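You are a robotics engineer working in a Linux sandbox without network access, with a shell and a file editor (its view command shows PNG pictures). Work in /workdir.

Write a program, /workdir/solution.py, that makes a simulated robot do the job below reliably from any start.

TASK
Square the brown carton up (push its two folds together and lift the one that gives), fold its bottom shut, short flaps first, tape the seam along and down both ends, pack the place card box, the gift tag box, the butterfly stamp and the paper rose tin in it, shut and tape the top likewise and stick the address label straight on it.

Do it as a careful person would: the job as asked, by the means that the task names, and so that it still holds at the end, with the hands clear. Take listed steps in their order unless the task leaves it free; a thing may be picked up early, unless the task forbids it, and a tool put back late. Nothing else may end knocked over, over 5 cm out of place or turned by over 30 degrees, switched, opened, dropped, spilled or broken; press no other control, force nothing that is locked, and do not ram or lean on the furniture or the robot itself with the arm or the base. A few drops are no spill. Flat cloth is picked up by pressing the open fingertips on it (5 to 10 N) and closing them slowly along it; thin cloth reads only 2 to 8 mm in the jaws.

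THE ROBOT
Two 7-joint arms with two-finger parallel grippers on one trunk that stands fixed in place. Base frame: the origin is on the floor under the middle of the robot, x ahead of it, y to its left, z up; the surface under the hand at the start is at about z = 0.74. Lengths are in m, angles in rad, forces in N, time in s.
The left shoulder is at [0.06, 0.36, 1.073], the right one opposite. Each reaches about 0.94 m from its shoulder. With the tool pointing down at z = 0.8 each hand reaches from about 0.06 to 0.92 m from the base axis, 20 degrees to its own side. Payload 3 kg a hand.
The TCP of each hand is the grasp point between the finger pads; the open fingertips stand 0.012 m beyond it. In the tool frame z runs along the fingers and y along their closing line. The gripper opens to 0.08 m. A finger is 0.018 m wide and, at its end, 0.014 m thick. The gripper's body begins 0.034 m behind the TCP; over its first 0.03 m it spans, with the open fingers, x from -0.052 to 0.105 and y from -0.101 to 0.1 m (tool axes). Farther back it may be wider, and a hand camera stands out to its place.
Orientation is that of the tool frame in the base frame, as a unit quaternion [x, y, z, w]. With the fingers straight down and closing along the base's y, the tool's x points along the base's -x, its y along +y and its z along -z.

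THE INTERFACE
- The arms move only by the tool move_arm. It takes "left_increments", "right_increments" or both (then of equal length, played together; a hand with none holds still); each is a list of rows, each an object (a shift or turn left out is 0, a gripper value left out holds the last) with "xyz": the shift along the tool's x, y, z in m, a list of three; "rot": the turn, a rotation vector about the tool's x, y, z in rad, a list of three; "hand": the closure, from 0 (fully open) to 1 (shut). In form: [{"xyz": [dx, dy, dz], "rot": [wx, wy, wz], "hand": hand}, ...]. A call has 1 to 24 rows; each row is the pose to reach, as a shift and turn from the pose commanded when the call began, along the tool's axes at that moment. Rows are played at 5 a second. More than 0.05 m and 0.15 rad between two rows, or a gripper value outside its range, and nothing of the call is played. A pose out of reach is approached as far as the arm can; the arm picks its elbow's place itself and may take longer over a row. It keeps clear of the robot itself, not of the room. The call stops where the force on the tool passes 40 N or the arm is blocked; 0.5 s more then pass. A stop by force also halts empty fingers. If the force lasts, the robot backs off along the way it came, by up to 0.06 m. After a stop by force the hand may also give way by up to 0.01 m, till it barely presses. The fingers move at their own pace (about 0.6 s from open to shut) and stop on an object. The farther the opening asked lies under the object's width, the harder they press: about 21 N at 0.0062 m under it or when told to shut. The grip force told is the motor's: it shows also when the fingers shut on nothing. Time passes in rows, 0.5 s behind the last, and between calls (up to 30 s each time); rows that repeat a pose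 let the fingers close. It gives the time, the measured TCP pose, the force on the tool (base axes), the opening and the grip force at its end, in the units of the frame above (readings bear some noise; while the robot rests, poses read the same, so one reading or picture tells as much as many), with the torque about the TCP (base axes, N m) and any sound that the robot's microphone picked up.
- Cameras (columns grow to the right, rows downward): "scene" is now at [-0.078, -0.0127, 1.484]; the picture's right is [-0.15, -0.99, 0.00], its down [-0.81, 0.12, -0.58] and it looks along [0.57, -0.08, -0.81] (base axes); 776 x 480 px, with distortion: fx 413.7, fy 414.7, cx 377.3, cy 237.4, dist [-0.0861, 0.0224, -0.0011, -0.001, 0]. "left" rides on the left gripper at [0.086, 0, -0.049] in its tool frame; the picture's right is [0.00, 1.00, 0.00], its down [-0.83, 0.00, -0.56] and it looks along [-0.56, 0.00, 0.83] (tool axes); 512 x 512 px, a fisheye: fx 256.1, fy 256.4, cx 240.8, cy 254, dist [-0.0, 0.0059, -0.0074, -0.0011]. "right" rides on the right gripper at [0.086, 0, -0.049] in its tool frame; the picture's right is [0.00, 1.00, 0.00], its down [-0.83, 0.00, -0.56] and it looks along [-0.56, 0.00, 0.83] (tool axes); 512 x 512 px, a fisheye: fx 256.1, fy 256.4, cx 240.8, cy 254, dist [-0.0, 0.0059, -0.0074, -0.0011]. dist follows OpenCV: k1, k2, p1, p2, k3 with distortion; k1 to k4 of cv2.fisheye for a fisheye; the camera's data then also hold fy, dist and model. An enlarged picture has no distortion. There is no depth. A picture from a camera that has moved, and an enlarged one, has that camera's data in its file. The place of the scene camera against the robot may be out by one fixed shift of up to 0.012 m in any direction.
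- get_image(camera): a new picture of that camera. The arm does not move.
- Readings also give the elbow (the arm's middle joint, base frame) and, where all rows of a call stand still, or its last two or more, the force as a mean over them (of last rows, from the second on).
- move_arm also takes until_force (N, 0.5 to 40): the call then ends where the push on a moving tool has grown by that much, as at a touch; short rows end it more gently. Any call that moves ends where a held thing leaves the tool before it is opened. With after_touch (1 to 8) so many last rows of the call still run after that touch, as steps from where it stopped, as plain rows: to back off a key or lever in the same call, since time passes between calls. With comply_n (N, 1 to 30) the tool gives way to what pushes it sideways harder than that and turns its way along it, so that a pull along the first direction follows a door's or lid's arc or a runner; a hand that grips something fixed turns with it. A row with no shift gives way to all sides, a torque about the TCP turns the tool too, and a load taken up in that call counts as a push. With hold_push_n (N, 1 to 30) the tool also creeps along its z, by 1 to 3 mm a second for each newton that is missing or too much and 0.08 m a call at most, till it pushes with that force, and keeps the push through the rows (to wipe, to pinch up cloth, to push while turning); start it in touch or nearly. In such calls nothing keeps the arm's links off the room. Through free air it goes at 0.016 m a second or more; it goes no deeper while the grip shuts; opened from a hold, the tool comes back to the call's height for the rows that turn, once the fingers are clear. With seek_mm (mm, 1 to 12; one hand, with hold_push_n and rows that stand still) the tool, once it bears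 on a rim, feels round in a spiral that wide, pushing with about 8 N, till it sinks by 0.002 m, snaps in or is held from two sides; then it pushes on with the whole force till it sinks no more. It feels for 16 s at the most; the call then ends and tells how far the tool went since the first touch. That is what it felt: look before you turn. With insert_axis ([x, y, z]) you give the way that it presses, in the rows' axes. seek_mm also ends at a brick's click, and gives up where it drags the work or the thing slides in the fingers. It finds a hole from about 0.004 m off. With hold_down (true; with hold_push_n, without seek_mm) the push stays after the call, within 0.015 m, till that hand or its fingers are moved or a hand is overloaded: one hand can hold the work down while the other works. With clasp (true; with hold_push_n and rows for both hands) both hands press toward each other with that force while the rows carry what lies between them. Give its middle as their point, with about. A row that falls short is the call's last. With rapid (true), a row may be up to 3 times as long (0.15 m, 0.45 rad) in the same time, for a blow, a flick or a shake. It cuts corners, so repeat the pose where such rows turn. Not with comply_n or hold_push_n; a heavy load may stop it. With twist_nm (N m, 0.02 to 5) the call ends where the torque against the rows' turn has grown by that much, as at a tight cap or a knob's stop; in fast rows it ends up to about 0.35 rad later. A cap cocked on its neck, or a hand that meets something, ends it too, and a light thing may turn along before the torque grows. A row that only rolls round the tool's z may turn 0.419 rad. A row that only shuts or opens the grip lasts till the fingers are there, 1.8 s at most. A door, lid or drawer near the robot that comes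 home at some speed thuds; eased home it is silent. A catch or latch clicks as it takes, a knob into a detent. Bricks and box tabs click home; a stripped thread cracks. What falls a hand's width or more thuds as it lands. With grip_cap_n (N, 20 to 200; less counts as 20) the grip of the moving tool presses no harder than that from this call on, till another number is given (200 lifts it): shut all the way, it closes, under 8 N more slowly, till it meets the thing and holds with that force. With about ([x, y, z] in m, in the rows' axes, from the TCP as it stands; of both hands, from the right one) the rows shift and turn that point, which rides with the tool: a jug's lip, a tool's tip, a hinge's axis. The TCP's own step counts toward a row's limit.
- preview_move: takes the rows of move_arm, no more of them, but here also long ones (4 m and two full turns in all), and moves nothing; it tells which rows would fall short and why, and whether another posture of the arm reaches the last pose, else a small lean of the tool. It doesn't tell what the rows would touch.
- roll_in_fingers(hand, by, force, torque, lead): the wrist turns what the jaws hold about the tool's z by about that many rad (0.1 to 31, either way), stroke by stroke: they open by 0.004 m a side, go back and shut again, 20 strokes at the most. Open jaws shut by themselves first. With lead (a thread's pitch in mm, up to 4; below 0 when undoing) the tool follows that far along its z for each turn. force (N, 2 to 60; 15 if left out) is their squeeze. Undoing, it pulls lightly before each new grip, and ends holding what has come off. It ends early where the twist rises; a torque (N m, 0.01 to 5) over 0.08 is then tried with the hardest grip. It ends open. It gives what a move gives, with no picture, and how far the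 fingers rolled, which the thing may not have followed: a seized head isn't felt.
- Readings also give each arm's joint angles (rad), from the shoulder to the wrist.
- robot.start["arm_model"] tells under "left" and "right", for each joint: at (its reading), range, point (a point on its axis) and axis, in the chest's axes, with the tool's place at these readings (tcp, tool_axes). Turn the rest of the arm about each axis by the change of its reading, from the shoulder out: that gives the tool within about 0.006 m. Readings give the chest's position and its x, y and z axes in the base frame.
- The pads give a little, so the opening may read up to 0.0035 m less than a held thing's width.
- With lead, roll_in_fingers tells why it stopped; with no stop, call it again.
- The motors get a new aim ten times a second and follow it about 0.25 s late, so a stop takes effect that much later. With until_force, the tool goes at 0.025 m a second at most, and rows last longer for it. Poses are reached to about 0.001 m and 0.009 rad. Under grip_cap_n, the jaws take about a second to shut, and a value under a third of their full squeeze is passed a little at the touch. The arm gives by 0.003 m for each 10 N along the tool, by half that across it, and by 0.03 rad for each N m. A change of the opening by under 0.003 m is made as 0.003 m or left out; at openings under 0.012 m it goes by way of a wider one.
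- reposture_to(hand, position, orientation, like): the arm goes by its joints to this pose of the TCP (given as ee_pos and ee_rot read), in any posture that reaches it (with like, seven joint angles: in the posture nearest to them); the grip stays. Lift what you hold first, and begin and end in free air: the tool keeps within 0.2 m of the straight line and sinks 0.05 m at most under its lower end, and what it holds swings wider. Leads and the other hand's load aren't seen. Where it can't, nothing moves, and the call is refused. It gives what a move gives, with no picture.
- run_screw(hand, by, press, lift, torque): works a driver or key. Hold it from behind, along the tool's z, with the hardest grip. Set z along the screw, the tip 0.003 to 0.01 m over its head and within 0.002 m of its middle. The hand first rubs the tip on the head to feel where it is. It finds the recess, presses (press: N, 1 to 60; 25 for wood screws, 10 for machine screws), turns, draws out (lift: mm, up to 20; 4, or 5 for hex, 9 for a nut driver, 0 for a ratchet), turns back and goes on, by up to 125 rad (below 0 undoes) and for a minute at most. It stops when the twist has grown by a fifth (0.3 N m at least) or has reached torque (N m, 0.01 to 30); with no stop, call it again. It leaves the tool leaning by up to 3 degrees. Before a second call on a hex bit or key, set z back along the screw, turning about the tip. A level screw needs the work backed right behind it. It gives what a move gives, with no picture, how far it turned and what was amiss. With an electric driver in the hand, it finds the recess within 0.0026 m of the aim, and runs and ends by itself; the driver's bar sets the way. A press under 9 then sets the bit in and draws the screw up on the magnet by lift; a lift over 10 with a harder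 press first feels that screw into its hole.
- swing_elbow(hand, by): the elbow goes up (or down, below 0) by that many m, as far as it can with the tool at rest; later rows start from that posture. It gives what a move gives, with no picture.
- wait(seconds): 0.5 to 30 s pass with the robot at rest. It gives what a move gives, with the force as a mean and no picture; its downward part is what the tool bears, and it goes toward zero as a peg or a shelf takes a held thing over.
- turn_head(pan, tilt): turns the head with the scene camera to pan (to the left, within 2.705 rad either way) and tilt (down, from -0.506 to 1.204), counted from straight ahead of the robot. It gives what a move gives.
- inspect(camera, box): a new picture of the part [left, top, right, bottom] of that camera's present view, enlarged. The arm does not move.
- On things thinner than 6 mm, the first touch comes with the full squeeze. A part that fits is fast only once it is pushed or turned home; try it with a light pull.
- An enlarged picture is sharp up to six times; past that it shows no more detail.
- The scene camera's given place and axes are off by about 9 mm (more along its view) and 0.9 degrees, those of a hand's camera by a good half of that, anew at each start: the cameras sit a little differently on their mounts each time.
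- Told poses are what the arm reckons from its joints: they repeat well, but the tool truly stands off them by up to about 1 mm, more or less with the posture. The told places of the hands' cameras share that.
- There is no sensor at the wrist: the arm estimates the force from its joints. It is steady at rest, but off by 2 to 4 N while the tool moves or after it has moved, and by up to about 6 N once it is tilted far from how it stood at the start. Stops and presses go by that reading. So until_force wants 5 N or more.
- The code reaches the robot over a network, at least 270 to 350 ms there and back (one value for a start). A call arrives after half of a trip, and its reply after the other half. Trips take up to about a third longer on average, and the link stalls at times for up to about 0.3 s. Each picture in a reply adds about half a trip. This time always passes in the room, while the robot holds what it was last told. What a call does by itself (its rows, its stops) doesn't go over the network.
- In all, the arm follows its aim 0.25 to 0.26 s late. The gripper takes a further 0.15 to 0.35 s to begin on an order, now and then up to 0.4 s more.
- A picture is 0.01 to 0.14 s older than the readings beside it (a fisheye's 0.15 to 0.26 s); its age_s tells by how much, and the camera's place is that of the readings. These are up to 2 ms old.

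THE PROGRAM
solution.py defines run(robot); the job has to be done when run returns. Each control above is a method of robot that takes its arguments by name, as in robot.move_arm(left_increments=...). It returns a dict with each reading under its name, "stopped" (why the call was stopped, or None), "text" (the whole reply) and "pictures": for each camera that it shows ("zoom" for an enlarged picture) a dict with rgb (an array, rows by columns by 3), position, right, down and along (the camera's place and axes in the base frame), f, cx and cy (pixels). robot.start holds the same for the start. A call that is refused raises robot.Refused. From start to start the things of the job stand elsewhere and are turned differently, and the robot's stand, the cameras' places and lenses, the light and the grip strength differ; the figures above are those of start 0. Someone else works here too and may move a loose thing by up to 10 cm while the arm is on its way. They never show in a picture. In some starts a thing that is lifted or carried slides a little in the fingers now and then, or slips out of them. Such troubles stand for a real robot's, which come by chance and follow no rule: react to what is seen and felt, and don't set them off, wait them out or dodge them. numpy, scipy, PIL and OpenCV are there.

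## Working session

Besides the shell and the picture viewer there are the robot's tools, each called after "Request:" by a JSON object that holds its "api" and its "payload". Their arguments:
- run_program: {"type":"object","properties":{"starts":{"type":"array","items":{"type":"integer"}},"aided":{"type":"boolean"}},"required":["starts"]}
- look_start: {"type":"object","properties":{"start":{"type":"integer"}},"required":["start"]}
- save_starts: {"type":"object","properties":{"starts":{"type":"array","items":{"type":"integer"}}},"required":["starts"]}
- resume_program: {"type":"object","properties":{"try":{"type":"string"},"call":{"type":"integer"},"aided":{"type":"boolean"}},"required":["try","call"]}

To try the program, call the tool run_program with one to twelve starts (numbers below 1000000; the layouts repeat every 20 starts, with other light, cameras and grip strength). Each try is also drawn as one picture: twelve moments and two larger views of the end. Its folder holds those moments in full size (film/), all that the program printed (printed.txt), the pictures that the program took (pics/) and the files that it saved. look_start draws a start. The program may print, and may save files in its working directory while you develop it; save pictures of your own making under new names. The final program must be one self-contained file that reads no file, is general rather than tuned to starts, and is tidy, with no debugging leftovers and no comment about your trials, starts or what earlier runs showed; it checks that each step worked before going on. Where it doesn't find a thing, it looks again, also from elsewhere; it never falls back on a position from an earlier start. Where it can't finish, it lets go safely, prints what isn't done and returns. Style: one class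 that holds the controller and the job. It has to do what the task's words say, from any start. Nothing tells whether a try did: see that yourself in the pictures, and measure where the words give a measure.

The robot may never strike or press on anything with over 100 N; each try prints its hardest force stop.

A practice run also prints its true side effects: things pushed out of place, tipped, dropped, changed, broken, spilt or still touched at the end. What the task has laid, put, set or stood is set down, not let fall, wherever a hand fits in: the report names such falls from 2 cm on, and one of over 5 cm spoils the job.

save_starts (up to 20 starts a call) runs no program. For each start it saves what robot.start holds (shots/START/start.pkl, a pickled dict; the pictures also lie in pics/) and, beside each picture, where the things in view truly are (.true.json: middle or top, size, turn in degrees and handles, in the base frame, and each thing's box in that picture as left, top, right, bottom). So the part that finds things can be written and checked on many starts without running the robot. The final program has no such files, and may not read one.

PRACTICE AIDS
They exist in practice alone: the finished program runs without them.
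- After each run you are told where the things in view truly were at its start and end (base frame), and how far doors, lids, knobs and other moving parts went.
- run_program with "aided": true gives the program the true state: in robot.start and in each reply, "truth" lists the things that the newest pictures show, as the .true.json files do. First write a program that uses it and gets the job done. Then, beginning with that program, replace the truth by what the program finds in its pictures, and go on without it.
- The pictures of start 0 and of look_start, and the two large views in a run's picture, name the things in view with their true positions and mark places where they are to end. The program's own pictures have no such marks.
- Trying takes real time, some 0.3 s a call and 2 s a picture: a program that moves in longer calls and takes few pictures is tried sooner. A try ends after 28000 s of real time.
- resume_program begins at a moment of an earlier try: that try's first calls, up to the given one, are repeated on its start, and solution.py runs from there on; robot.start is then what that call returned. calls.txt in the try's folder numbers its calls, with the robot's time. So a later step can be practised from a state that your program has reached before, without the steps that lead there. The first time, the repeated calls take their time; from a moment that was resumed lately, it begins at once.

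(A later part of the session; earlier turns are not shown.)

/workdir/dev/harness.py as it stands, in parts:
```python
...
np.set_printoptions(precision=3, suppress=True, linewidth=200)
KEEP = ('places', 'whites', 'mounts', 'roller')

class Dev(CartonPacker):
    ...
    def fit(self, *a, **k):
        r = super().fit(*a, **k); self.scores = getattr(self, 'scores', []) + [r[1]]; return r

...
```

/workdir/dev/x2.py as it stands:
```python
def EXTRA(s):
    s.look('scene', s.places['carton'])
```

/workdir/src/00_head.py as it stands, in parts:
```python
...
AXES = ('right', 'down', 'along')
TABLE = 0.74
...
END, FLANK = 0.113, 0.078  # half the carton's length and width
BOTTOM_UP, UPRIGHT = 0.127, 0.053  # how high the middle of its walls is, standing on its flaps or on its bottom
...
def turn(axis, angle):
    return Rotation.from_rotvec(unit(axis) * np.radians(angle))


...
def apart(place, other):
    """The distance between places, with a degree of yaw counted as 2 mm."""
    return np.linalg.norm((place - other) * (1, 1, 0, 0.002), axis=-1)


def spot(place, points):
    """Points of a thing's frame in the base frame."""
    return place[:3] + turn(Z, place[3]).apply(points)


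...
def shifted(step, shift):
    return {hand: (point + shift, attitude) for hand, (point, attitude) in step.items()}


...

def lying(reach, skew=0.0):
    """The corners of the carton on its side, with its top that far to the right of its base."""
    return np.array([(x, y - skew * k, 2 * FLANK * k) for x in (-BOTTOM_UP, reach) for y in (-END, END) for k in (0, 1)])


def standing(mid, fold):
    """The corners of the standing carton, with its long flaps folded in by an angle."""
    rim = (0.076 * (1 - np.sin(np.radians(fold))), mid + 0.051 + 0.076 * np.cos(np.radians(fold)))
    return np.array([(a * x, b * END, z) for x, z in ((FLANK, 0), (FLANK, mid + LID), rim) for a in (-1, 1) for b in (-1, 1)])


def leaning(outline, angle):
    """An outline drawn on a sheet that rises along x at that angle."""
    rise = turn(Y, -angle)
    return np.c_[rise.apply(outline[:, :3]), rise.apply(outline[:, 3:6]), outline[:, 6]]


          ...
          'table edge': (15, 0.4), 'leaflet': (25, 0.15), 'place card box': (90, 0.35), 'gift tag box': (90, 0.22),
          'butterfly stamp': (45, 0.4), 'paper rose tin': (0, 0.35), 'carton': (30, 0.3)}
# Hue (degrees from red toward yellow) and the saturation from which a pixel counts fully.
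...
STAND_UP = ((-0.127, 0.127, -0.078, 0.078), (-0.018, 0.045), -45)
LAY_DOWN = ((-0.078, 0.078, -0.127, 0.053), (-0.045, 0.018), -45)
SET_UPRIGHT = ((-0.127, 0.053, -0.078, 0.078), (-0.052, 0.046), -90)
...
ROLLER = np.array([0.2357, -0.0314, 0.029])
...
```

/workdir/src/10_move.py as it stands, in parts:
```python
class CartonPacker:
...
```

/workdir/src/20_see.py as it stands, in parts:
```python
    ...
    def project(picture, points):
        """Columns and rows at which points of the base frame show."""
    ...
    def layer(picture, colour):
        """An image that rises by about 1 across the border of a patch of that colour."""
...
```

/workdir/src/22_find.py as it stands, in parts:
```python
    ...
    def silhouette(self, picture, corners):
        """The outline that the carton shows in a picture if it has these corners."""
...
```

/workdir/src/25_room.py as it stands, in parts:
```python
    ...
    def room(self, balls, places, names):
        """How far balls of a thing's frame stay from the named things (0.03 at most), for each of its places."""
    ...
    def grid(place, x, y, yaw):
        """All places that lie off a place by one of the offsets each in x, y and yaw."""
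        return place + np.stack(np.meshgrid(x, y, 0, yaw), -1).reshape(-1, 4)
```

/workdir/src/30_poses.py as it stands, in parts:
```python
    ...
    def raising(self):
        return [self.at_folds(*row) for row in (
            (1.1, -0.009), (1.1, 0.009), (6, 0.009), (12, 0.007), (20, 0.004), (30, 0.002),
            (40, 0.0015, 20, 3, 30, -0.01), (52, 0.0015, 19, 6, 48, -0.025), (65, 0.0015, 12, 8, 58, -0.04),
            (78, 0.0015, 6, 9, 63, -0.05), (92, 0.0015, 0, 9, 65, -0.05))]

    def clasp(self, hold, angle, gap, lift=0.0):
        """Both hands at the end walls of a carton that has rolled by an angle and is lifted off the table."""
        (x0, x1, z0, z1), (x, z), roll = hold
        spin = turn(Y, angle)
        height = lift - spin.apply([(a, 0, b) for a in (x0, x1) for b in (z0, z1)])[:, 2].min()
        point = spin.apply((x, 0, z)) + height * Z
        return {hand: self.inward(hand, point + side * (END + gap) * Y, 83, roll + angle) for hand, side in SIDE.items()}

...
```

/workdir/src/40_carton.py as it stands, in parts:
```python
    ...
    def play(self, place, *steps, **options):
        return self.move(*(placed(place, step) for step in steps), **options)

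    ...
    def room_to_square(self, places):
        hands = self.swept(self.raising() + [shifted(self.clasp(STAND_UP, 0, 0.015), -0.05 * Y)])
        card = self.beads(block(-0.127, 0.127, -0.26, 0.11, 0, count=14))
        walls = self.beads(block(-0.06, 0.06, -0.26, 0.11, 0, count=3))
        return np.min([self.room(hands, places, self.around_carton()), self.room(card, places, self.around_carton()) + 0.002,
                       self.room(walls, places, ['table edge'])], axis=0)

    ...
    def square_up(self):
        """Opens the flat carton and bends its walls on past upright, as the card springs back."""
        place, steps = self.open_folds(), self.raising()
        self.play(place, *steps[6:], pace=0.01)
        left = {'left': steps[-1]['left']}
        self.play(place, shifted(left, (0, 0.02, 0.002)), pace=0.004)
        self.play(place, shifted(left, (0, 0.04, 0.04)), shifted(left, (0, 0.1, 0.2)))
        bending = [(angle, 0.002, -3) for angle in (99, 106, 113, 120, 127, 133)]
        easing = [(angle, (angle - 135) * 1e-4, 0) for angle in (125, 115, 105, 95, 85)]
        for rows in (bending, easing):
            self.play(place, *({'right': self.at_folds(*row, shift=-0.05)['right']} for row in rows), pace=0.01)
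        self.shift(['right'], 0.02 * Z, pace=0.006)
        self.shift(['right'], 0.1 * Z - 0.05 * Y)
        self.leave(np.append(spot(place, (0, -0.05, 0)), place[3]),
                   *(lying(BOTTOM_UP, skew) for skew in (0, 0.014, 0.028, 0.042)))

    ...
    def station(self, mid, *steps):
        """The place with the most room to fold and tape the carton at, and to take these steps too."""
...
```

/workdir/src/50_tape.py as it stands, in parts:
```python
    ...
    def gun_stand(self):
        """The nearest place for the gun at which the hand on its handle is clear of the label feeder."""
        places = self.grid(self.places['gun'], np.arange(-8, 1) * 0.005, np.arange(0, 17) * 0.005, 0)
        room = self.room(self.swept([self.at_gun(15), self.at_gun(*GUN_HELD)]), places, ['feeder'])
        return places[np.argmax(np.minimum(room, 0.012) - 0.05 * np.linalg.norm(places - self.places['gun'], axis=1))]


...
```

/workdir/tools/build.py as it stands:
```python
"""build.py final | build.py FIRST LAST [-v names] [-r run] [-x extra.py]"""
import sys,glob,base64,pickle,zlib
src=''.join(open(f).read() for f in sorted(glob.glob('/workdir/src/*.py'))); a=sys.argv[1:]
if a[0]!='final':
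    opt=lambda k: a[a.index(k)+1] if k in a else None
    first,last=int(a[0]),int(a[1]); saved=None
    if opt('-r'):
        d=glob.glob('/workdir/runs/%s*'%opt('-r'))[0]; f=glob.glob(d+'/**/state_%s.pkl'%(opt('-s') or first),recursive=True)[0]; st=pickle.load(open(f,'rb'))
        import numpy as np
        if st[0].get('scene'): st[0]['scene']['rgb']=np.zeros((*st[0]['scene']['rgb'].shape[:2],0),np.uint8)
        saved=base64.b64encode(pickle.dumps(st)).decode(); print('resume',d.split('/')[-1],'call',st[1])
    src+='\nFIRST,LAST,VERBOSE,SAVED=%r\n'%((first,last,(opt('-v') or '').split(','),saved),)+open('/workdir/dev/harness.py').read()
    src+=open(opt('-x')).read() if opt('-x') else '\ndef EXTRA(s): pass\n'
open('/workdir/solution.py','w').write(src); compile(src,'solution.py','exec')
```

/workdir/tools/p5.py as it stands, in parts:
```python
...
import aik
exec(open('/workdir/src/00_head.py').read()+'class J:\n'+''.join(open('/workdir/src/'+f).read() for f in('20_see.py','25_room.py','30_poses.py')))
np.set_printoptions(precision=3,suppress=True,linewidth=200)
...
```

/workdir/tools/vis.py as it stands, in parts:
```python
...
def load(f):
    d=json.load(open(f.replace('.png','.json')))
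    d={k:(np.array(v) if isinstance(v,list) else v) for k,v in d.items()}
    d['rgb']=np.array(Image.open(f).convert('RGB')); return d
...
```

View /workdir/runs/060_start7/film.png

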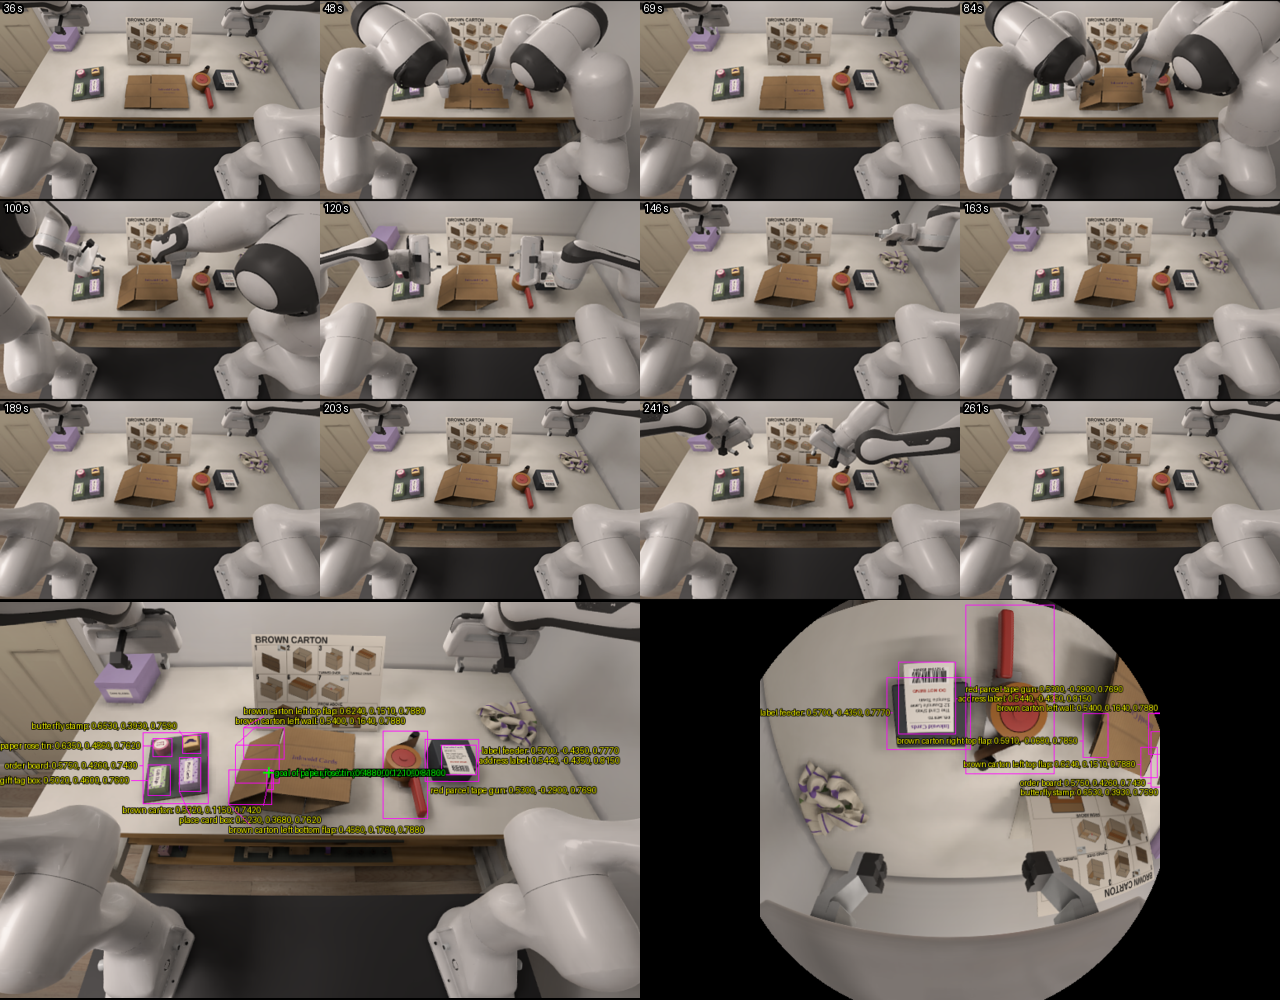

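```bash
cd /workdir; cat > tools/off.py <<'E'
import sys,glob,json,pickle,time
from PIL import Image
exec(''.join(open(f).read() for f in sorted(glob.glob('/workdir/src/*.py'))))
np.set_printoptions(precision=3,suppress=True,linewidth=200)
def packer(run,stage):
    s=CartonPacker.__new__(CartonPacker); s.held={}; s.shapes=[]; s.dir=glob.glob('/workdir/runs/%s*'%run)[0]
    d,_,s.truth=pickle.load(open(s.dir+'/state_%s.pkl'%stage,'rb')); s.__dict__.update(d); return s
def picture(s,name,camera='scene',attitude=None):
    f=glob.glob(s.dir+'/pics/%s*.png'%name)[0]; p=json.load(open(f[:-4]+'.json')); p={k:np.array(v) if isinstance(v,list) else v for k,v in p.items()}
    p['rgb']=np.array(Image.open(f).convert('RGB')); shift,spin=s.mounts[camera]
    if camera!='scene':
        M=np.c_[p['right'],p['down'],p['along']]@np.linalg.inv(np.array([[0,1,0],[-.83,0,-.56],[-.56,0,.83]]).T); shift=M@shift; p['attitude']=Rotation.from_matrix(M)
    p['position']=p['position']+shift; p.update({a:spin.apply(p[a]) for a in AXES}); p['white']=s.whites[camera]; return p
def draw(s,p,pts,im=None,col=(0,255,0)):
    im=p['rgb'].copy() if im is None else im
    for c,r in s.project(p,pts).T: cv2.circle(im,(int(round(c)),int(round(r))),1,col,-1)
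    return im
def save(ims,cols=2,sc=1):
    ims=[cv2.resize(i,None,fx=sc,fy=sc,interpolation=cv2.INTER_AREA) for i in ims]; h=max(i.shape[0] for i in ims); w=max(i.shape[1] for i in ims)
    M=np.zeros((h*-(-len(ims)//cols),w*cols,3),np.uint8)
    for k,i in enumerate(ims): M[k//cols*h:k//cols*h+i.shape[0],k%cols*w:k%cols*w+i.shape[1]]=i
    Image.fromarray(M).save('/tmp/m.png')
E
cat > /tmp/a.py <<'E'
exec(open('/workdir/tools/off.py').read())
s=packer('058',2); ims=[]
for n,pl,shapes in (('073',(0.499,0.049,TABLE,-1),[lying(BOTTOM_UP,k) for k in (0,.014,.028,.042)]),('078',(0.499,0.049,TABLE,-1),[lying(BOTTOM_UP,k) for k in (0,.014,.028,.042)]),('095',(0.5075,0.051,TABLE,-15),[standing(BOTTOM_UP,0)]),('100',(0.5075,0.051,TABLE,-15),[standing(BOTTOM_UP,0)])):
    p=picture(s,n); best=None
    for sh in shapes:
        s.places['carton']=np.array(pl); look=s.silhouette(p,sh); r=s.fit(p,look,pl,(0.015,0.015,0,8),0.005); print(n,r[0]-pl,round(r[1],2))
        if best is None or r[1]>best[0][1]: best=r,look
    ims.append(draw(s,p,spot(best[0][0],best[1][1][:,:3])))
    ims.append((np.dstack([s.layer(p,'brown')]*3)*255).astype(np.uint8))
save([ims[0],ims[1],ims[4],ims[5]],2,0.7)
E
python3 /tmp/a.py
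```

```text
073 [-0.002 -0.015  0.     0.421] 0.18
073 [-0.002 -0.026  0.     0.5  ] 0.42
073 [-0.002 -0.011  0.     0.285] 0.51
073 [-0.001 -0.002  0.     0.181] 0.48
078 [-0.002 -0.024  0.     0.421] 0.16
078 [-0.002 -0.024  0.     0.1  ] 0.46
078 [-0.002 -0.01   0.     0.095] 0.54
078 [-0.002 -0.002  0.     0.   ] 0.49
095 [-0.003 -0.006  0.     2.999] 0.56
100 [-0.002 -0.005  0.     2.738] 0.56
```

View /tmp/m.png

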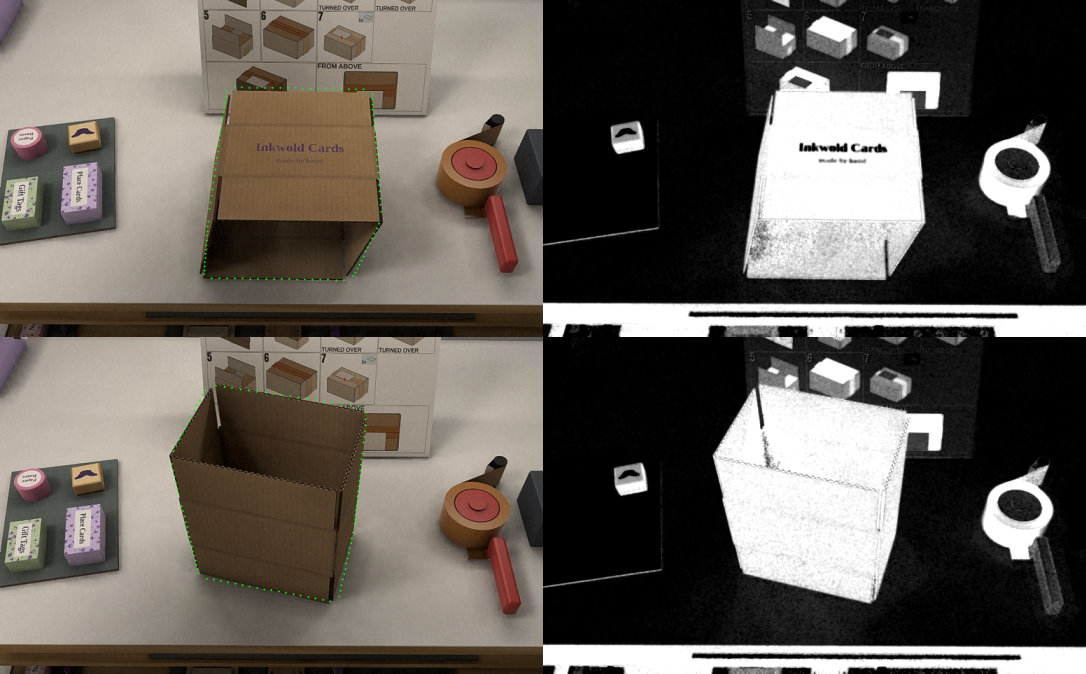

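```bash
cd /workdir; python3 - <<'E'
exec(open('/workdir/tools/off.py').read())
s=packer('058',3)
for n,t in s.truth.items():
    if 'brown' in n: print(n,t.get('centre'),t.get('size'),t.get('yaw'))
s0=open('src/00_head.py').read()
i=s0.index('def lying('); j=s0.index('def leaning(')
s0=s0[:i]+'''def lying(reach, angle=90):
    """The corners of the carton on its side, with its end walls raised to an angle."""
    up = turn(X, -angle).apply(-0.15 * Y)
    return np.array([(x, y, 0.003 + z) + k * up for x in (-BOTTOM_UP, reach) for k in (0, 1)
                     for y, z in ((-END, 0), (END, 0), (-0.108, 0.006 * k - 0.003), (0.108, 0.006 * k - 0.003))])


def standing(mid, fold):
    """The corners of the standing carton, with its long flaps folded in by an angle."""
    rim = (0.0765 - 0.075 * np.sin(np.radians(fold)), 0.108, mid + 0.051 + 0.075 * np.cos(np.radians(fold)))
    corners = [rim] + [(x, y, z) for x, y in ((FLANK, 0.108), (0.073, END)) for z in (0.002, mid + 0.05)]
    if fold <= 0:
        corners.append((0.072, END, mid + 0.122))
    return np.array([(a * x, b * y, z) for x, y, z in corners for a in (-1, 1) for b in (-1, 1)])


'''+s0[j:]
open('src/00_head.py','w').write(s0)
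E
sed -i 's/for k in (0,.014,.028,.042)/for k in (87,81,75)/g' /tmp/a.py; python3 /tmp/a.py
```

```text
brown carton [0.433, 0.072, 0.866] [0.22, 0.101, 0.004] -105.0
brown carton inside None [0.208, 0.138] -105.0
brown carton back top flap [0.581, 0.031, 0.778] None None
brown carton back wall [0.581, 0.031, 0.866] None None
brown carton front top flap [0.588, 0.041, 0.742] None None
brown carton back bottom flap [0.581, 0.031, 0.955] None None
brown carton left top flap [0.536, 0.16, 0.782] None None
brown carton left bottom flap [0.536, 0.16, 0.951] None None
brown carton left wall [0.536, 0.16, 0.866] None None
brown carton right wall [0.477, -0.056, 0.866] None None
brown carton right top flap [0.477, -0.056, 0.782] None None
brown carton right bottom flap [0.477, -0.056, 0.951] None None
brown carton front bottom flap [0.433, 0.072, 0.955] None None
073 [-0.002 -0.016  0.     0.41 ] 0.2
073 [-0.003 -0.014  0.    -0.967] 0.51
073 [-0.002 -0.002  0.     0.   ] 0.68
078 [-0.002 -0.015  0.     0.512] 0.19
078 [-0.003 -0.014  0.    -0.967] 0.51
078 [-0.002 -0.003  0.     0.183] 0.7
095 [-0.004 -0.003  0.    -0.   ] 0.74
100 [-0.004 -0.002  0.    -0.532] 0.75
```

```bash
cd /workdir; cat > tools/sub.py <<'E'
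def sub(f,a,b,n=1):
    p=('/workdir/src/' if f[0].isdigit() else '/workdir/')+f; s=open(p).read(); assert a in s,(f,a); open(p,'w').write(s.replace(a,b) if n==0 else s.replace(a,b,n))
def between(f,a,b,new):
    p=('/workdir/src/' if f[0].isdigit() else '/workdir/')+f; s=open(p).read(); i=s.index(a); j=s.index(b,i+1) if b else len(s); open(p,'w').write(s[:i]+new+s[j:])
E
python3 - <<'E'
exec(open('/workdir/tools/sub.py').read())
sub('30_poses.py',"(78, 0.0015, 6, 9, 63, -0.05), (92, 0.0015, 0, 9, 65, -0.05))]","(78, 0.002, 6, 9, 63, -0.05), (92, 0.0035, 0, 9, 65, -0.05))]")
sub('40_carton.py',"bending = [(angle, 0.002, -3) for angle","bending = [(angle, np.interp(angle, (106, 127), (0.0035, 0.002)), -3) for angle")
sub('40_carton.py',"*(lying(BOTTOM_UP, skew) for skew in (0, 0.014, 0.028, 0.042)))","*(lying(BOTTOM_UP, angle) for angle in (87, 83, 79, 75)))")
sub('00_head.py',"'carton': (30, 0.3)","'carton': (30, 0.38)")
sub('dev/harness.py',"KEEP = ('places', 'whites', 'mounts', 'roller')","import builtins\nLOG = open('log.txt', 'w', buffering=1)\ndef print(*a, **k): builtins.print(*a, file=LOG, **k)")
E
cat > tools/out.sh <<'E'
#!/bin/bash
# out.sh [n last runs] [grep pattern]
for d in $(ls -d /workdir/runs/* | tail -${1:-1}); do echo "## $(basename $d)"; cat $d/log.txt $d/printed.txt 2>/dev/null | grep -E "${2:-.}" | sed 's/  */ /g' | cut -c1-200; done
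E
python3 tools/build.py 1 5 -r 054 -v S,F,square_up,fold_flaps,stroke,tape_half,take_gun,put_gun_down,grasp_gun,turn_round,slide_gun -x dev/x2.py
```

```text
resume 054_start7 call 19
```

Request:
{"api": "resume_program", "payload": {"try": "054_start7", "call": 19, "aided": true}}

```text
start 7: the program ran to its end; ended at 122 s after 41 calls; force stops 1, the hardest at 47 N; side effects: carton right is still touched; picture: runs/061_start7/film.png
truly, at the start (base frame, m): brown carton middle [0.51, 0.07, 0.742], turned -90.0 degrees; place card box middle [0.523, 0.368, 0.762], turned 101.0 degrees; brown carton inside top [0.465, 0.07, 0.818], turned -90.0 degrees; gift tag box middle [0.502, 0.46, 0.76], turned 101.0 degrees; butterfly stamp middle [0.653, 0.393, 0.759], turned 106.0 degrees; paper rose tin middle [0.635, 0.486, 0.762], turned 101.0 degrees; address label middle [0.544, -0.435, 0.815], turned -90.0 degrees; carton leaflet middle [0.83, -0.02, 0.873], turned -90.0 degrees; brown carton back top flap middle [0.599, -0.08, 0.751], turned to 0.0 degrees (shut 90.0, open 0.0); brown carton back wall middle [0.51, -0.08, 0.751], turned to 178.0 degrees (shut 90.0, open 0.0); red parcel tape gun middle [0.53, -0.29, 0.769], turned 0.0 degrees; order board middle [0.575, 0.426, 0.743], turned 101.0 degrees; brown carton front top flap middle [0.599, 0.07, 0.742], turned to 0.0 degrees (shut 90.0, open 0.0); brown carton back bottom flap middle [0.421, -0.08, 0.751], turned to 0.0 degrees (shut 90.0, open 0.0); brown carton left top flap middle [0.595, 0.105, 0.748], turned to 0.0 degrees (shut 90.0, open 0.0); brown carton left bottom flap middle [0.425, 0.105, 0.748], turned to 0.0 degrees (shut 90.0, open 0.0)
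truly, at the end (base frame, m): brown carton middle [0.499, 0.049, 0.742], turned -91.0 degrees; place card box middle [0.523, 0.368, 0.762], turned 101.0 degrees; brown carton inside top [0.454, 0.049, 0.818], turned -91.0 degrees; gift tag box middle [0.502, 0.46, 0.76], turned 101.0 degrees; butterfly stamp middle [0.653, 0.393, 0.759], turned 106.0 degrees; paper rose tin middle [0.635, 0.486, 0.762], turned 101.0 degrees; address label middle [0.544, -0.435, 0.815], turned -90.0 degrees; brown carton left wall middle [0.5, 0.149, 0.818], turned to 81.0 degrees (shut 90.0, open 0.0); brown carton right wall middle [0.497, -0.075, 0.818], turned to 81.0 degrees (shut 90.0, open 0.0); brown carton left bottom flap middle [0.415, 0.15, 0.818], turned to 0.0 degrees (shut 90.0, open 0.0); brown carton right bottom flap middle [0.413, -0.074, 0.817], turned to -0.0 degrees (shut 90.0, open 0.0); brown carton left top flap middle [0.585, 0.148, 0.818], turned to 0.0 degrees (shut 90.0, open 0.0); brown carton right top flap middle [0.582, -0.076, 0.817], turned to -0.0 degrees (shut 90.0, open 0.0); brown carton back wall middle [0.499, 0.026, 0.894], turned to 99.0 degrees (shut 90.0, open 0.0); brown carton back bottom flap middle [0.41, 0.027, 0.894], turned to 0.0 degrees (shut 90.0, open 0.0); brown carton back top flap middle [0.587, 0.025, 0.894], turned to 0.0 degrees (shut 90.0, open 0.0)
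truly, parts that move: brown carton back top flap turns from 90 (shut) to 0 (open) degrees: 0 at the start, 0 to 0 on the way, 0 at the end; brown carton back wall turns from 90 (shut) to 0 (open) degrees: 178 at the start, 45.2 to 178 on the way, 99 at the end; brown carton front top flap turns from 90 (shut) to 0 (open) degrees: 0 at the start, 0 to 0.1 on the way, 0.1 at the end; brown carton back bottom flap turns from 90 (shut) to 0 (open) degrees: 0 at the start, 0 to 0 on the way, 0 at the end; brown carton left top flap turns from 90 (shut) to 0 (open) degrees: 0 at the start, 0 to 0 on the way, 0 at the end; brown carton left bottom flap turns from 90 (shut) to 0 (open) degrees: 0 at the start, 0 to 0 on the way, 0 at the end; brown carton right top flap turns from 90 (shut) to 0 (open) degrees: -0 at the start, -0 to -0 on the way, -0 at the end; brown carton right wall turns from 90 (shut) to 0 (open) degrees: 2 at the start, 2 to 134.8 on the way, 81 at the end
```

```bash
cd /workdir; tools/out.sh
```

```text
## 061_start7
 #23 see flat carton True score 0.41/0.41 moved [-1.6 -0.6 1.8] err flat c -0.6 -3.4 1.1
 #33 see flat carton True score 0.61/0.61 moved [-1.9 -1.6 0.4] err flat c -1.9 -3.4 -0.3
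 #37 see flat carton True score 0.59/0.59 moved [0.9 0. 1.5] err flat c -1.0 -3.4 1.2
 #42 square_up:705 l[ 2.5 5.4 -0.2] 0.049 r[-0.1 -0.4 10.8] 0.048 rw101
 #43 square_up:707 l[ 1.9 -3.9 -1.3] 0.049 rw92
 #44 square_up:708 l[ 1.4 -0.5 -0.9] 0.049 rw92
 #45 square_up:712 r[-1.3 2.5 3.1] 0.048 rw134
 #46 square_up:712 r[0.1 0.8 1.7] 0.048 rw77
 #47 square_up:713 r[-0.3 0.6 1.1] 0.048 rw75
 #48 square_up:714 r[0.6 1. 1.3] 0.048 rw75
 #54 see carton True score 0.67/0.66 moved [-1.6 0. -0.6] err carton -1.3 17.1 0.0
== 2 square the carton up: call 54 t 111 [ 0.499 0.046 0.74 -0.335] rw75 carton 0.3 17.1 0.7
 #58 see carton True score 0.63/0.63 moved [-1.9 -4.1 -0.7] err carton -1.6 10.6 0.0
FAILED at call 59
 File "solution.py", line 743, in roll_over
 self.play(place, self.clasp(hold, 0, 0.015), pace=0.02)
 ~~~~~~~~~^^^^^^^^^^^^^^^^^^^^^^^^^^^^^^^^^^^^^^^^^^^^^^
 File "solution.py", line 629, in play
 return self.move(*(placed(place, step) for step in steps), **options)
 ~~~~~~~~~^^^^^^^^^^^^^^^^^^^^^^^^^^^^^^^^^^^^^^^^^^^^^^^^^^^^^
 File "solution.py", line 252, in move
 raise RuntimeError(stopped or f'the {short[0]} hand fell short of its pose')
RuntimeError: stopped in row 4 (right hand): the force on the tool passed its limit at 47 N (the readings are from after the stop); the commanded pose is now the measured one
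left [0.487 0.19 0.868] [ 2. -1. -0.7] [-1.49 1.49 1.15 2.56 0.13 0.44 0.27]
right [ 0.485 -0.098 0.882] [-3. 2.2 2.6] [-1.28 1.64 1.19 2.57 0.09 0.17 0.28]
time_s: 121.8
left_ee_pos: [0.4872, 0.1899, 0.8681]
left_ee_rot: [-0.307, 0.671, -0.633, -0.232]
left_force: [2.0, -1.0, -0.7]
left_ft_torque: [-0.29, 0.01, 0.18]
left_finger_gap: 0.0406
left_gripper_force: 0.1
left_joint angles: [-1.489, 1.491, 1.154, 2.557, 0.127, 0.436, 0.267]
left_elbow: [0.1609
```

```bash
cd /workdir; python3 - <<'E'
exec(open('/workdir/tools/sub.py').read())
sub('00_head.py','''raised to an angle."""''','''raised to an angle; its middle counts where it is held."""''')
sub('00_head.py',"(x, y, 0.003 + z) + k * up for","(x, y - 0.8 * up[1], 0.003 + z) + k * up for")
sub('40_carton.py',"spot(place, (0, -0.05, 0)), place[3])","spot(place, (0, -0.065, 0)), place[3])")
sub('40_carton.py',"easing = [(angle, (angle - 135) * 1e-4, 0) for angle in (125, 115, 105, 95, 85)]","easing = [(angle, (angle - 100) * 4e-5, 0) for angle in (125, 115, 105, 95, 84)]")
sub('40_carton.py',"self.play(place, self.clasp(hold, 0, 0.015), pace=0.02)","self.play(place, self.clasp(hold, 0, 0.02), pace=0.012)")
sub('40_carton.py',"[shifted(self.clasp(STAND_UP, 0, 0.015), -0.05 * Y)]","[shifted(self.clasp(STAND_UP, 0, 0.02), y * Y) for y in (-0.055, -0.08)]")
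E
cat > tools/p7.py <<'E'
exec(open('/workdir/tools/off.py').read())
A=pickle.load(open('/workdir/tools/layouts.pkl','rb')); A[4]['leaflet']=np.array([0.74,0.0,TABLE,0])
for n in range(20):
    s=CartonPacker.__new__(CartonPacker); s.roller=ROLLER; s.places=dict(A[n]); s.places.setdefault('feeder',s.places.get('label'))
    place=s.places['flat carton']
    places = s.grid(place, np.arange(-10, 11) * 0.01, np.arange(-16, 17) * 0.005, np.arange(-9, 10) * 5)
    strain = np.maximum(np.abs(places[:, 3] - 4) - 14, 0) / 500 + np.maximum(np.abs(places[:, 0] - 0.51) - 0.09, 0) / 3
    way = apart(places, place); room=s.room_to_square(places); merit = np.minimum(room, 0.013) - strain - 0.03 * way; k=merit.argmax()
    g=s.gun_stand(); print(n,'flat',place[[0,1,3]],'->',(places[k]-place)[[0,1,3]],'room %.0f'%(room[k]*1e3),'gun',(g-s.places['gun'])[:2],end=' '); s.places['gun']=g
    for mid,extra in ((BOTTOM_UP,(s.clasp(STAND_UP, 90, 0.015), s.clasp(LAY_DOWN, 0, 0.015))),(UPRIGHT,(s.clasp(SET_UPRIGHT, 90, 0.015),))):
        print(s.station(mid,*extra)[:2],end=' ')
    print()
E
python3 tools/p7.py; python3 tools/build.py 1 5 -r 054 -v S,F,square_up,roll_over,fold_flaps,stroke,tape_half,take_gun,put_gun_down,grasp_gun,turn_round,slide_gun -x dev/x2.py
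```

```text
0 flat [0.365 0.015 2.   ] -> [ 0.05   0.075 15.   ] room 1 gun [0. 0.] [0.455 0.025] [0.4   0.035] 
1 flat [0.48 0.11 7.  ] -> [-0.05   0.055 -5.   ] room 17 gun [0. 0.] [0.54 0.08] [0.48 0.14] 
2 flat [ 0.574  0.091 16.   ] -> [ -0.04   0.   -15.  ] room 14 gun [0.   0.02] [0.52  0.055] [0.55 0.08] 
3 flat [0.606 0.066 4.   ] -> [-0.01  0.    0.  ] room 24 gun [-0.015  0.035] [0.565 0.05 ] [0.565 0.05 ] 
4 flat [ 0.508  0.092 19.   ] -> [ -0.01    0.005 -10.   ] room 14 gun [0. 0.] [0.52 0.05] [0.52  0.095] 
5 flat [ 0.494  0.221 -7.   ] -> [-0.08  -0.045  0.   ] room 13 gun [0.   0.04] [0.42 0.17] [0.455 0.155] 
6 flat [0.59  0.061 2.   ] -> [0. 0. 0.] room 15 gun [-0.03  0.03] [0.57 0.05] [0.57  0.045] 
7 flat [0.51 0.07 0.  ] -> [-0.01   0.025  0.   ] room 14 gun [-0.035  0.   ] [0.51 0.05] [0.555 0.11 ] 
8 flat [  0.581   0.084 -30.465] -> [-0.04  0.04 25.  ] room 15 gun [0.   0.01] [0.515 0.07 ] [0.525 0.085] 
9 flat [ 0.539  0.087 -9.   ] -> [-0.1   -0.005  0.   ] room 13 gun [0. 0.] [0.51  0.075] [0.515 0.095] 
10 flat [ 0.439  0.207 11.   ] -> [  0.      0.075 -20.   ] room 16 gun [0. 0.] [0.435 0.225] [0.42  0.235] 
11 flat [0.634 0.079 0.   ] -> [-0.07  -0.005  5.   ] room 16 gun [-0.005  0.   ] [0.57 0.05] [0.57  0.065] 
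12 flat [0.485 0.246 7.767] -> [ -0.02    0.025 -10.   ] room 14 gun [-0.005  0.03 ] [0.53  0.215] [0.455 0.23 ] 
13 flat [ 0.416  0.106 10.   ] -> [  0.01   0.06 -15.  ] room 5 gun [0. 0.] [0.5   0.095] [0.44 0.14] 
14 flat [ 0.415  0.064 24.   ] -> [  0.     0.02 -35.  ] room 14 gun [0.    0.015] [0.505 0.09 ] [0.495 0.11 ] 
15 flat [ 0.49   0.012 13.   ] -> [-0.01  0.02 -5.  ] room 15 gun [0.   0.02] [0.5  0.05] [0.48 0.06] 
16 flat [0.51 0.17 0.  ] -> [-0.01   0.025  0.   ] room 14 gun [-0.035  0.   ] [0.55 0.12] [0.505 0.23 ] 
17 flat [  0.531   0.082 -14.797] -> [-0.09  -0.045  5.   ] room 14 gun [0. 0.] [0.51 0.05] [0.51 0.06] 
18 flat [ 0.452  0.01  11.   ] -> [ -0.06   -0.015 -20.   ] room 12 gun [0. 0.] [0.425 0.005] [0.44 0.01] 
19 flat [0.356 0.149 5.   ] -> [  0.07    0.015 -15.   ] room 9 gun [0. 0.] [0.435 0.12 ] [0.425 0.145] 
resume 054_start7 call 19
```

Request:
{"api": "resume_program", "payload": {"try": "054_start7", "call": 19, "aided": true}}

```text
start 7: the program ran to its end; ended at 179 s after 68 calls; force stops 1, the hardest at 45 N; side effects: carton back bottom is still touched; carton front bottom is still touched; picture: runs/062_start7/film.png
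truly, at the start (base frame, m): brown carton middle [0.51, 0.07, 0.742], turned -90.0 degrees; place card box middle [0.523, 0.368, 0.762], turned 101.0 degrees; brown carton inside top [0.465, 0.07, 0.818], turned -90.0 degrees; gift tag box middle [0.502, 0.46, 0.76], turned 101.0 degrees; butterfly stamp middle [0.653, 0.393, 0.759], turned 106.0 degrees; paper rose tin middle [0.635, 0.486, 0.762], turned 101.0 degrees; address label middle [0.544, -0.435, 0.815], turned -90.0 degrees; carton leaflet middle [0.83, -0.02, 0.873], turned -90.0 degrees; brown carton back top flap middle [0.599, -0.08, 0.751], turned to 0.0 degrees (shut 90.0, open 0.0); brown carton back wall middle [0.51, -0.08, 0.751], turned to 178.0 degrees (shut 90.0, open 0.0); red parcel tape gun middle [0.53, -0.29, 0.769], turned 0.0 degrees; order board middle [0.575, 0.426, 0.743], turned 101.0 degrees; brown carton front top flap middle [0.599, 0.07, 0.742], turned to 0.0 degrees (shut 90.0, open 0.0); brown carton back bottom flap middle [0.421, -0.08, 0.751], turned to 0.0 degrees (shut 90.0, open 0.0); brown carton left top flap middle [0.595, 0.105, 0.748], turned to 0.0 degrees (shut 90.0, open 0.0); brown carton left bottom flap middle [0.425, 0.105, 0.748], turned to 0.0 degrees (shut 90.0, open 0.0)
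truly, at the end (base frame, m): brown carton middle [0.434, 0.071, 0.866], turned -105.0 degrees; place card box middle [0.523, 0.368, 0.762], turned 101.0 degrees; brown carton inside top [0.508, 0.052, 0.911], turned -105.0 degrees; gift tag box middle [0.502, 0.46, 0.76], turned 101.0 degrees; butterfly stamp middle [0.653, 0.393, 0.759], turned 106.0 degrees; paper rose tin middle [0.635, 0.486, 0.762], turned 101.0 degrees; address label middle [0.544, -0.435, 0.815], turned -90.0 degrees; brown carton front bottom flap middle [0.446, 0.068, 0.953], turned to 18.7 degrees (shut 90.0, open 0.0); brown carton back bottom flap middle [0.571, 0.035, 0.953], turned to 18.8 degrees (shut 90.0, open 0.0); brown carton back wall middle [0.583, 0.032, 0.866], turned to 90.1 degrees (shut 90.0, open 0.0); brown carton left bottom flap middle [0.527, 0.123, 0.919], turned to 81.3 degrees (shut 90.0, open 0.0); brown carton right bottom flap middle [0.489, -0.02, 0.919], turned to 81.4 degrees (shut 90.0, open 0.0); brown carton left wall middle [0.537, 0.16, 0.866], turned to 89.9 degrees (shut 90.0, open 0.0); brown carton right wall middle [0.48, -0.057, 0.866], turned to 89.9 degrees (shut 90.0, open 0.0); brown carton front top flap middle [0.435, 0.071, 0.778], turned to 1.5 degrees (shut 90.0, open 0.0); brown carton back top flap middle [0.583, 0.032, 0.778], turned to -0.0 degrees (shut 90.0, open 0.0)
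truly, parts that move: brown carton back top flap turns from 90 (shut) to 0 (open) degrees: 0 at the start, -0.7 to 0.6 on the way, -0 at the end; brown carton back wall turns from 90 (shut) to 0 (open) degrees: 178 at the start, 45 to 178 on the way, 90.1 at the end; brown carton front top flap turns from 90 (shut) to 0 (open) degrees: 0 at the start, 0 to 1.5 on the way, 1.5 at the end; brown carton back bottom flap turns from 90 (shut) to 0 (open) degrees: 0 at the start, 0 to 18.8 on the way, 18.8 at the end; brown carton left top flap turns from 90 (shut) to 0 (open) degrees: 0 at the start, 0 to 0 on the way, 0 at the end; brown carton left bottom flap turns from 90 (shut) to 0 (open) degrees: 0 at the start, 0 to 150.7 on the way, 81.3 at the end; brown carton right top flap turns from 90 (shut) to 0 (open) degrees: -0 at the start, -0 to -0 on the way, -0 at the end; brown carton right wall turns from 90 (shut) to 0 (open) degrees: 2 at the start, 2 to 135 on the way, 89.9 at the end
```

```bash
cd /workdir; tools/out.sh | tail -n +5
```

```text
 #42 square_up:705 l[ 2. 7.3 -0.2] 0.049 r[-0.1 -0.8 11.6] 0.048 rw101
 #43 square_up:707 l[ 2.4 -2.4 -0.4] 0.049 rw92
 #44 square_up:708 l[ 0.2 -1.3 -0.9] 0.049 rw92
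 #45 square_up:712 r[-0.2 2.1 4.4] 0.048 rw135
 #46 square_up:712 r[-1. -0.6 3.7] 0.048 rw86
 #47 square_up:713 r[-0.6 0.1 1. ] 0.048 rw76
 #48 square_up:714 r[-0.3 1.1 1.3] 0.048 rw76
 #54 see carton True score 0.59/0.59 moved [ -1.9 -23.8 -0.7] err carton -2.2 -13.1 -1.0
== 2 square the carton up: call 54 t 113 [ 0.497 0.007 0.74 -0.995] rw76 carton -2.2 -13.1 -1.0
 #58 see carton True score 0.60/0.60 moved [ 0. -0.3 0. ] err carton -2.2 -13.4 -1.0
 #59 roll_over:743 l[ 1.4 -1.8 2.2] 0.041 r[-2.8 0.7 0.3] 0.040 rw76
 #60 roll_over:745 l[-0.9 19.6 4.1] 0.040 r[ -2.1 -15.6 5.6] 0.041 rw79
 #61 roll_over:748 l[ 1.3 8.8 -2.8] 0.041 r[-3.1 -9.5 -0.4] 0.040 rw89
 #62 roll_over:749 l[5. 7.5 1. ] 0.041 r[-5.3 -7.3 -1.1] 0.040 rw89
 #63 roll_over:751 l[ 5.7 10.6 3.3] 0.041 r[-3.9 -7.4 6.2] 0.040 rw90
 #64 roll_over:752 l[ 3.2 -3.3 0.7] 0.041 r[-1.7 1. 0. ] 0.040 rw89
 #65 roll_over:753 l[ 2.9 -1.5 -1.7] 0.041 r[-3.1 1.6 -0.7] 0.040 rw89
 #66 roll_over:754 l[ 2.1 -2.7 0.3] 0.041 r[-3.9 1. -0.1] 0.040 rw89
 #72 see carton True score 0.75/0.75 moved [-5.6 -1.9 -0.4] err carton -2.6 -3.4 -0.4
== 3 stand it bottom up: call 72 t 149 [ 0.51 0.05 0.74 -15. ] rw89 carton 3.0 -1.5 0.0
 #76 see carton True score 0.76/0.76 moved [-5.6 -1.9 -0.4] err carton -2.6 -3.4 -0.4
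 #77 fold_flaps:795 l[-1.4 -0.7 0.5] 0.080 r[0.3 1.4 1.6] 0.080 rw89
 #78 fold_flaps:797 l[-0.2 -5.9 1.1] 0.080 r[1.1 5.4 1.8] 0.080 lbf144 rbf145 rw88
 #79 fold_flaps:797 l[-2.3 -3.7 1.8] 0.080 r[0.7 5.7 1.8] 0.080 lbf150 rbf152 rw88
 #80 fold_flaps:797 l[ 0.9 -0.2 -1.6] 0.080 r[-0.2 0.6 -0.2] 0.080 lbf80 rbf81 rw88
 #81 fold_flaps:799 l[ 1.5 -1.7 0.1] 0.080 r[ 0.1 0.7 -0.1] 0.080 lbf80 rbf81 rw88
 #85 fold_flaps:802 l[ 1.1 -2.4 0. ] 0.032 r[ 0.8 0. -0.5] 0.033 lbf80 rbf81 rw88
 #86 fold_flaps:803 l[ 5.7 -2.7 2.7] 0.032 r[-4.8 2.8 1. ] 0.033 bbf18 fbf18 ftf1 lbf81 rbf81 rw89
FAILED at call 86
 ~~~~~~~~~^^^^^^^^^^^^^^^^^^^^^^^^^^^^^^^^^^^^^^^^^^^^^^^^^^^^^^^^^^^^^^^^^^^^^^^^^^^^^^^^^^^^^
 for angle in (*range(-spread, 86, 15), 88)), pace=0.006)
 ^^^^^^^^^^^^^^^^^^^^^^^^^^^^^^^^^^^^^^^^^^^^^^^^^^^^^^^^
 File "solution.py", line 629, in play
 return self.move(*(placed(place, step) for step in steps), **options)
 ~~~~~~~~~^^^^^^^^^^^^^^^^^^^^^^^^^^^^^^^^^^^^^^^^^^^^^^^^^^^^^
 File "solution.py", line 252, in move
 raise RuntimeError(stopped or f'the {short[0]} hand fell short of its pose')
RuntimeError: stopped in row 14 (left hand): the force on the tool passed its limit at 45 N (the readings are from after the stop); the commanded pose is now the measured one
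left [0.579 0.035 0.98 ] [ 5.7 -2.7 2.7] [-0.2 0.92 1.08 1.37 -0.51 1.72 0.63]
right [0.438 0.076 0.977] [-4.8 2.8 1. ] [-1.44 -0.2 2.36 2.22 -0.57 0.66 1.64]
time_s: 178.3
left_ee_pos: [0.5794, 0.0346, 0.9796]
left_ee_rot: [0.126, 0.961, 0.03, -0.246]
left_force: [5.7, -2.7, 2.7]
left_ft_torque: [-0.09, -0.1, -0.15]
left_finger_gap: 0.0318
left_gripper_force: 0.0
left_joint angles: [-0.197, 0.916, 1.08, 1.374, -0.506, 1.724, 0.63]
left_elbow: [0.343, 0.3
```

```bash
cd /workdir; cat dev/e13.py dev/e14.py dev/e15.py | cut -c1-220
```

```text
def main(robot):
    s=Base(robot)
    def rep(tag): print(tag,'L',s.force('left'),'R',s.force('right'),end=''); s.carton()
    u=Y; v=X; C=np.array([0.508,0.053,0.913])
    def H(side,a,r,t,d=0):
        A=np.radians(a); R=turn(v,-side*t)*DOWN
        n=side*u*np.cos(A)+Z*np.sin(A); w=-side*u*np.sin(A)+Z*np.cos(A)
        edges=[np.array([0,-side*y,0.0123]) for y in (0.04,0.054)]
        e=min(edges,key=lambda e:R.apply(e)@n); mid=np.mean(edges,0)
        return (C+side*u*0.11+w*r+n*(0.003+d+R.apply(mid-e)@n)-R.apply(mid),R)
    def both(*a): return dict(left=[H(1,*a)],right=[H(-1,*a)])
    s.path(**both(0,0.15,30,0.04),hand=0); s.snap(); s.show()
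    s.path(**both(0,0.055,30,0.008)); rep('start')
    for a in (10,30,45,60,75,90,100,110,120,128,135,140):
        s.path(**both(a,0.055-0.017*min(a,120)/120,30),step=0.006); rep(a)
    s.snap(); s.show()
    for a in (120,100,85,70):
        s.path(**both(a,0.038,30),step=0.006); rep(a)
    s.path(**both(0,0.15,30,0.04)); s.snap(); rep('off')
E=np.array([0.0088,0,0.0123]); F=np.array([0,0,0.0123]); EB=np.array([-0.0088,0,0.0123])
def main(robot):
    s=Base(robot)
    def rep(tag): print(tag,'L',s.force('left'),'R',s.force('right'),end=''); s.carton()
    u=Y; v=X; C=np.array([0.508,0.053,0.913])
    def Hl(side,dv,dz,t):
        R=turn(u,side*t)*DOWN
        return (C+side*v*(0.076+dv)+Z*(dz+0.004)-R.apply(F),R)
    def bl(dv,dz,t): return dict(left=[Hl(1,dv,dz,t)],right=[Hl(-1,dv,dz,t)])
    s.path(left=[(np.array([0.6,0.25,1.1]),DOWN)],right=[(np.array([0.45,-0.2,1.1]),DOWN)],hand=0.6)
    s.path(**bl(0.04,0.13,30)); s.snap()
    s.path(**bl(0.016,0.055,30)); rep('start')
    for a in (5,10,14,18,22):
        A=np.radians(a); r=0.055-0.015*a/90; d=0.003+0.0088*abs(np.cos(A+np.radians(30)))
        s.path(**bl(-r*np.sin(A)+d*np.cos(A),r*np.cos(A)+d*np.sin(A),30),step=0.005); rep(a)
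        if abs(s.force('left')[0])>20: break
    s.path(**bl(0.016,0.055,30)); rep('back')
    s.path(**bl(0.04,0.13,30))
    s.path(left=[(np.array([0.6,0.25,1.1]),DOWN)],right=[(np.array([0.45,-0.2,1.1]),DOWN)],hand=0)
    def H(side,a,r,t,d=0):
        A=np.radians(a); R=turn(v,-side*t)*DOWN
        n=side*u*np.cos(A)+Z*np.sin(A); w=-side*u*np.sin(A)+Z*np.cos(A)
        edges=[np.array([0,-side*y,0.0123]) for y in (0.04,0.054)]
        e=min(edges,key=lambda e:R.apply(e)@n); mid=np.mean(edges,0)
        return (C+side*u*0.11+w*r+n*(0.003+d+R.apply(mid-e)@n)-R.apply(mid),R)
    def both(*a): return dict(left=[H(1,*a)],right=[H(-1,*a)])
    s.path(**both(0,0.15,30,0.04),hand=0); s.path(**both(65,0.04,30))
    for a in (90,110,125,140,145,150,155,160,165,170):
        s.path(**both(a,0.038,min(30,165-a)),step=0.006); rep(a)
        if abs(s.force('left')[1])>20: break
    s.snap(); s.show()
    for a in (140,120,100,85,70):
        s.path(**both(a,0.038,min(30,165-a)),step=0.006); rep(a)
    s.path(**both(0,0.15,30,0.04)); s.snap(); rep('off')
E=np.array([0.0088,0,0.0123]); F=np.array([0,0,0.0123]); EB=np.array([-0.0088,0,0.0123])
def main(robot):
    s=Base(robot)
    def rep(tag): print(tag,'L',s.force('left'),'R',s.force('right'),end=''); s.carton()
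    u=Y; v=X; C=np.array([0.508,0.052,0.913])
    def Hl(side,dv,dz,t):
        R=turn(u,side*t)*DOWN
        return (C+side*v*(0.076+dv)+Z*(dz+0.004)-R.apply(F),R)
    def bl(dv,dz,t): return dict(left=[Hl(1,dv,dz,t)],right=[Hl(-1,dv,dz,t)])
    s.path(left=[(np.array([0.6,0.25,1.1]),DOWN)],right=[(np.array([0.45,-0.2,1.1]),DOWN)],hand=0.6)
    s.path(**bl(0.04,0.13,30)); s.snap()
    s.path(**bl(0.016,0.055,30)); rep('start')
    for a in (10,20,30,45,60,75,85,92,97):
        A=np.radians(a); r=0.055-0.018*a/90; d=0.003+0.0088*abs(np.cos(A+np.radians(30)))
        s.path(**bl(-r*np.sin(A)+d*np.cos(A),r*np.cos(A)+d*np.sin(A),30),step=0.005); rep(a)
        if abs(s.force('left')[0])>20: break
    s.snap(); s.show()
    s.path(**bl(-0.025,0.05,30),step=0.01); rep('up')
    s.path(**bl(0.04,0.15,30)); s.snap(); rep('off')
    s.path(left=[(np.array([0.55,0.2,1.1]),DOWN)],right=[(np.array([0.45,-0.25,1.1]),DOWN)],hand=0.6)
    s.snap(); rep('off')
```

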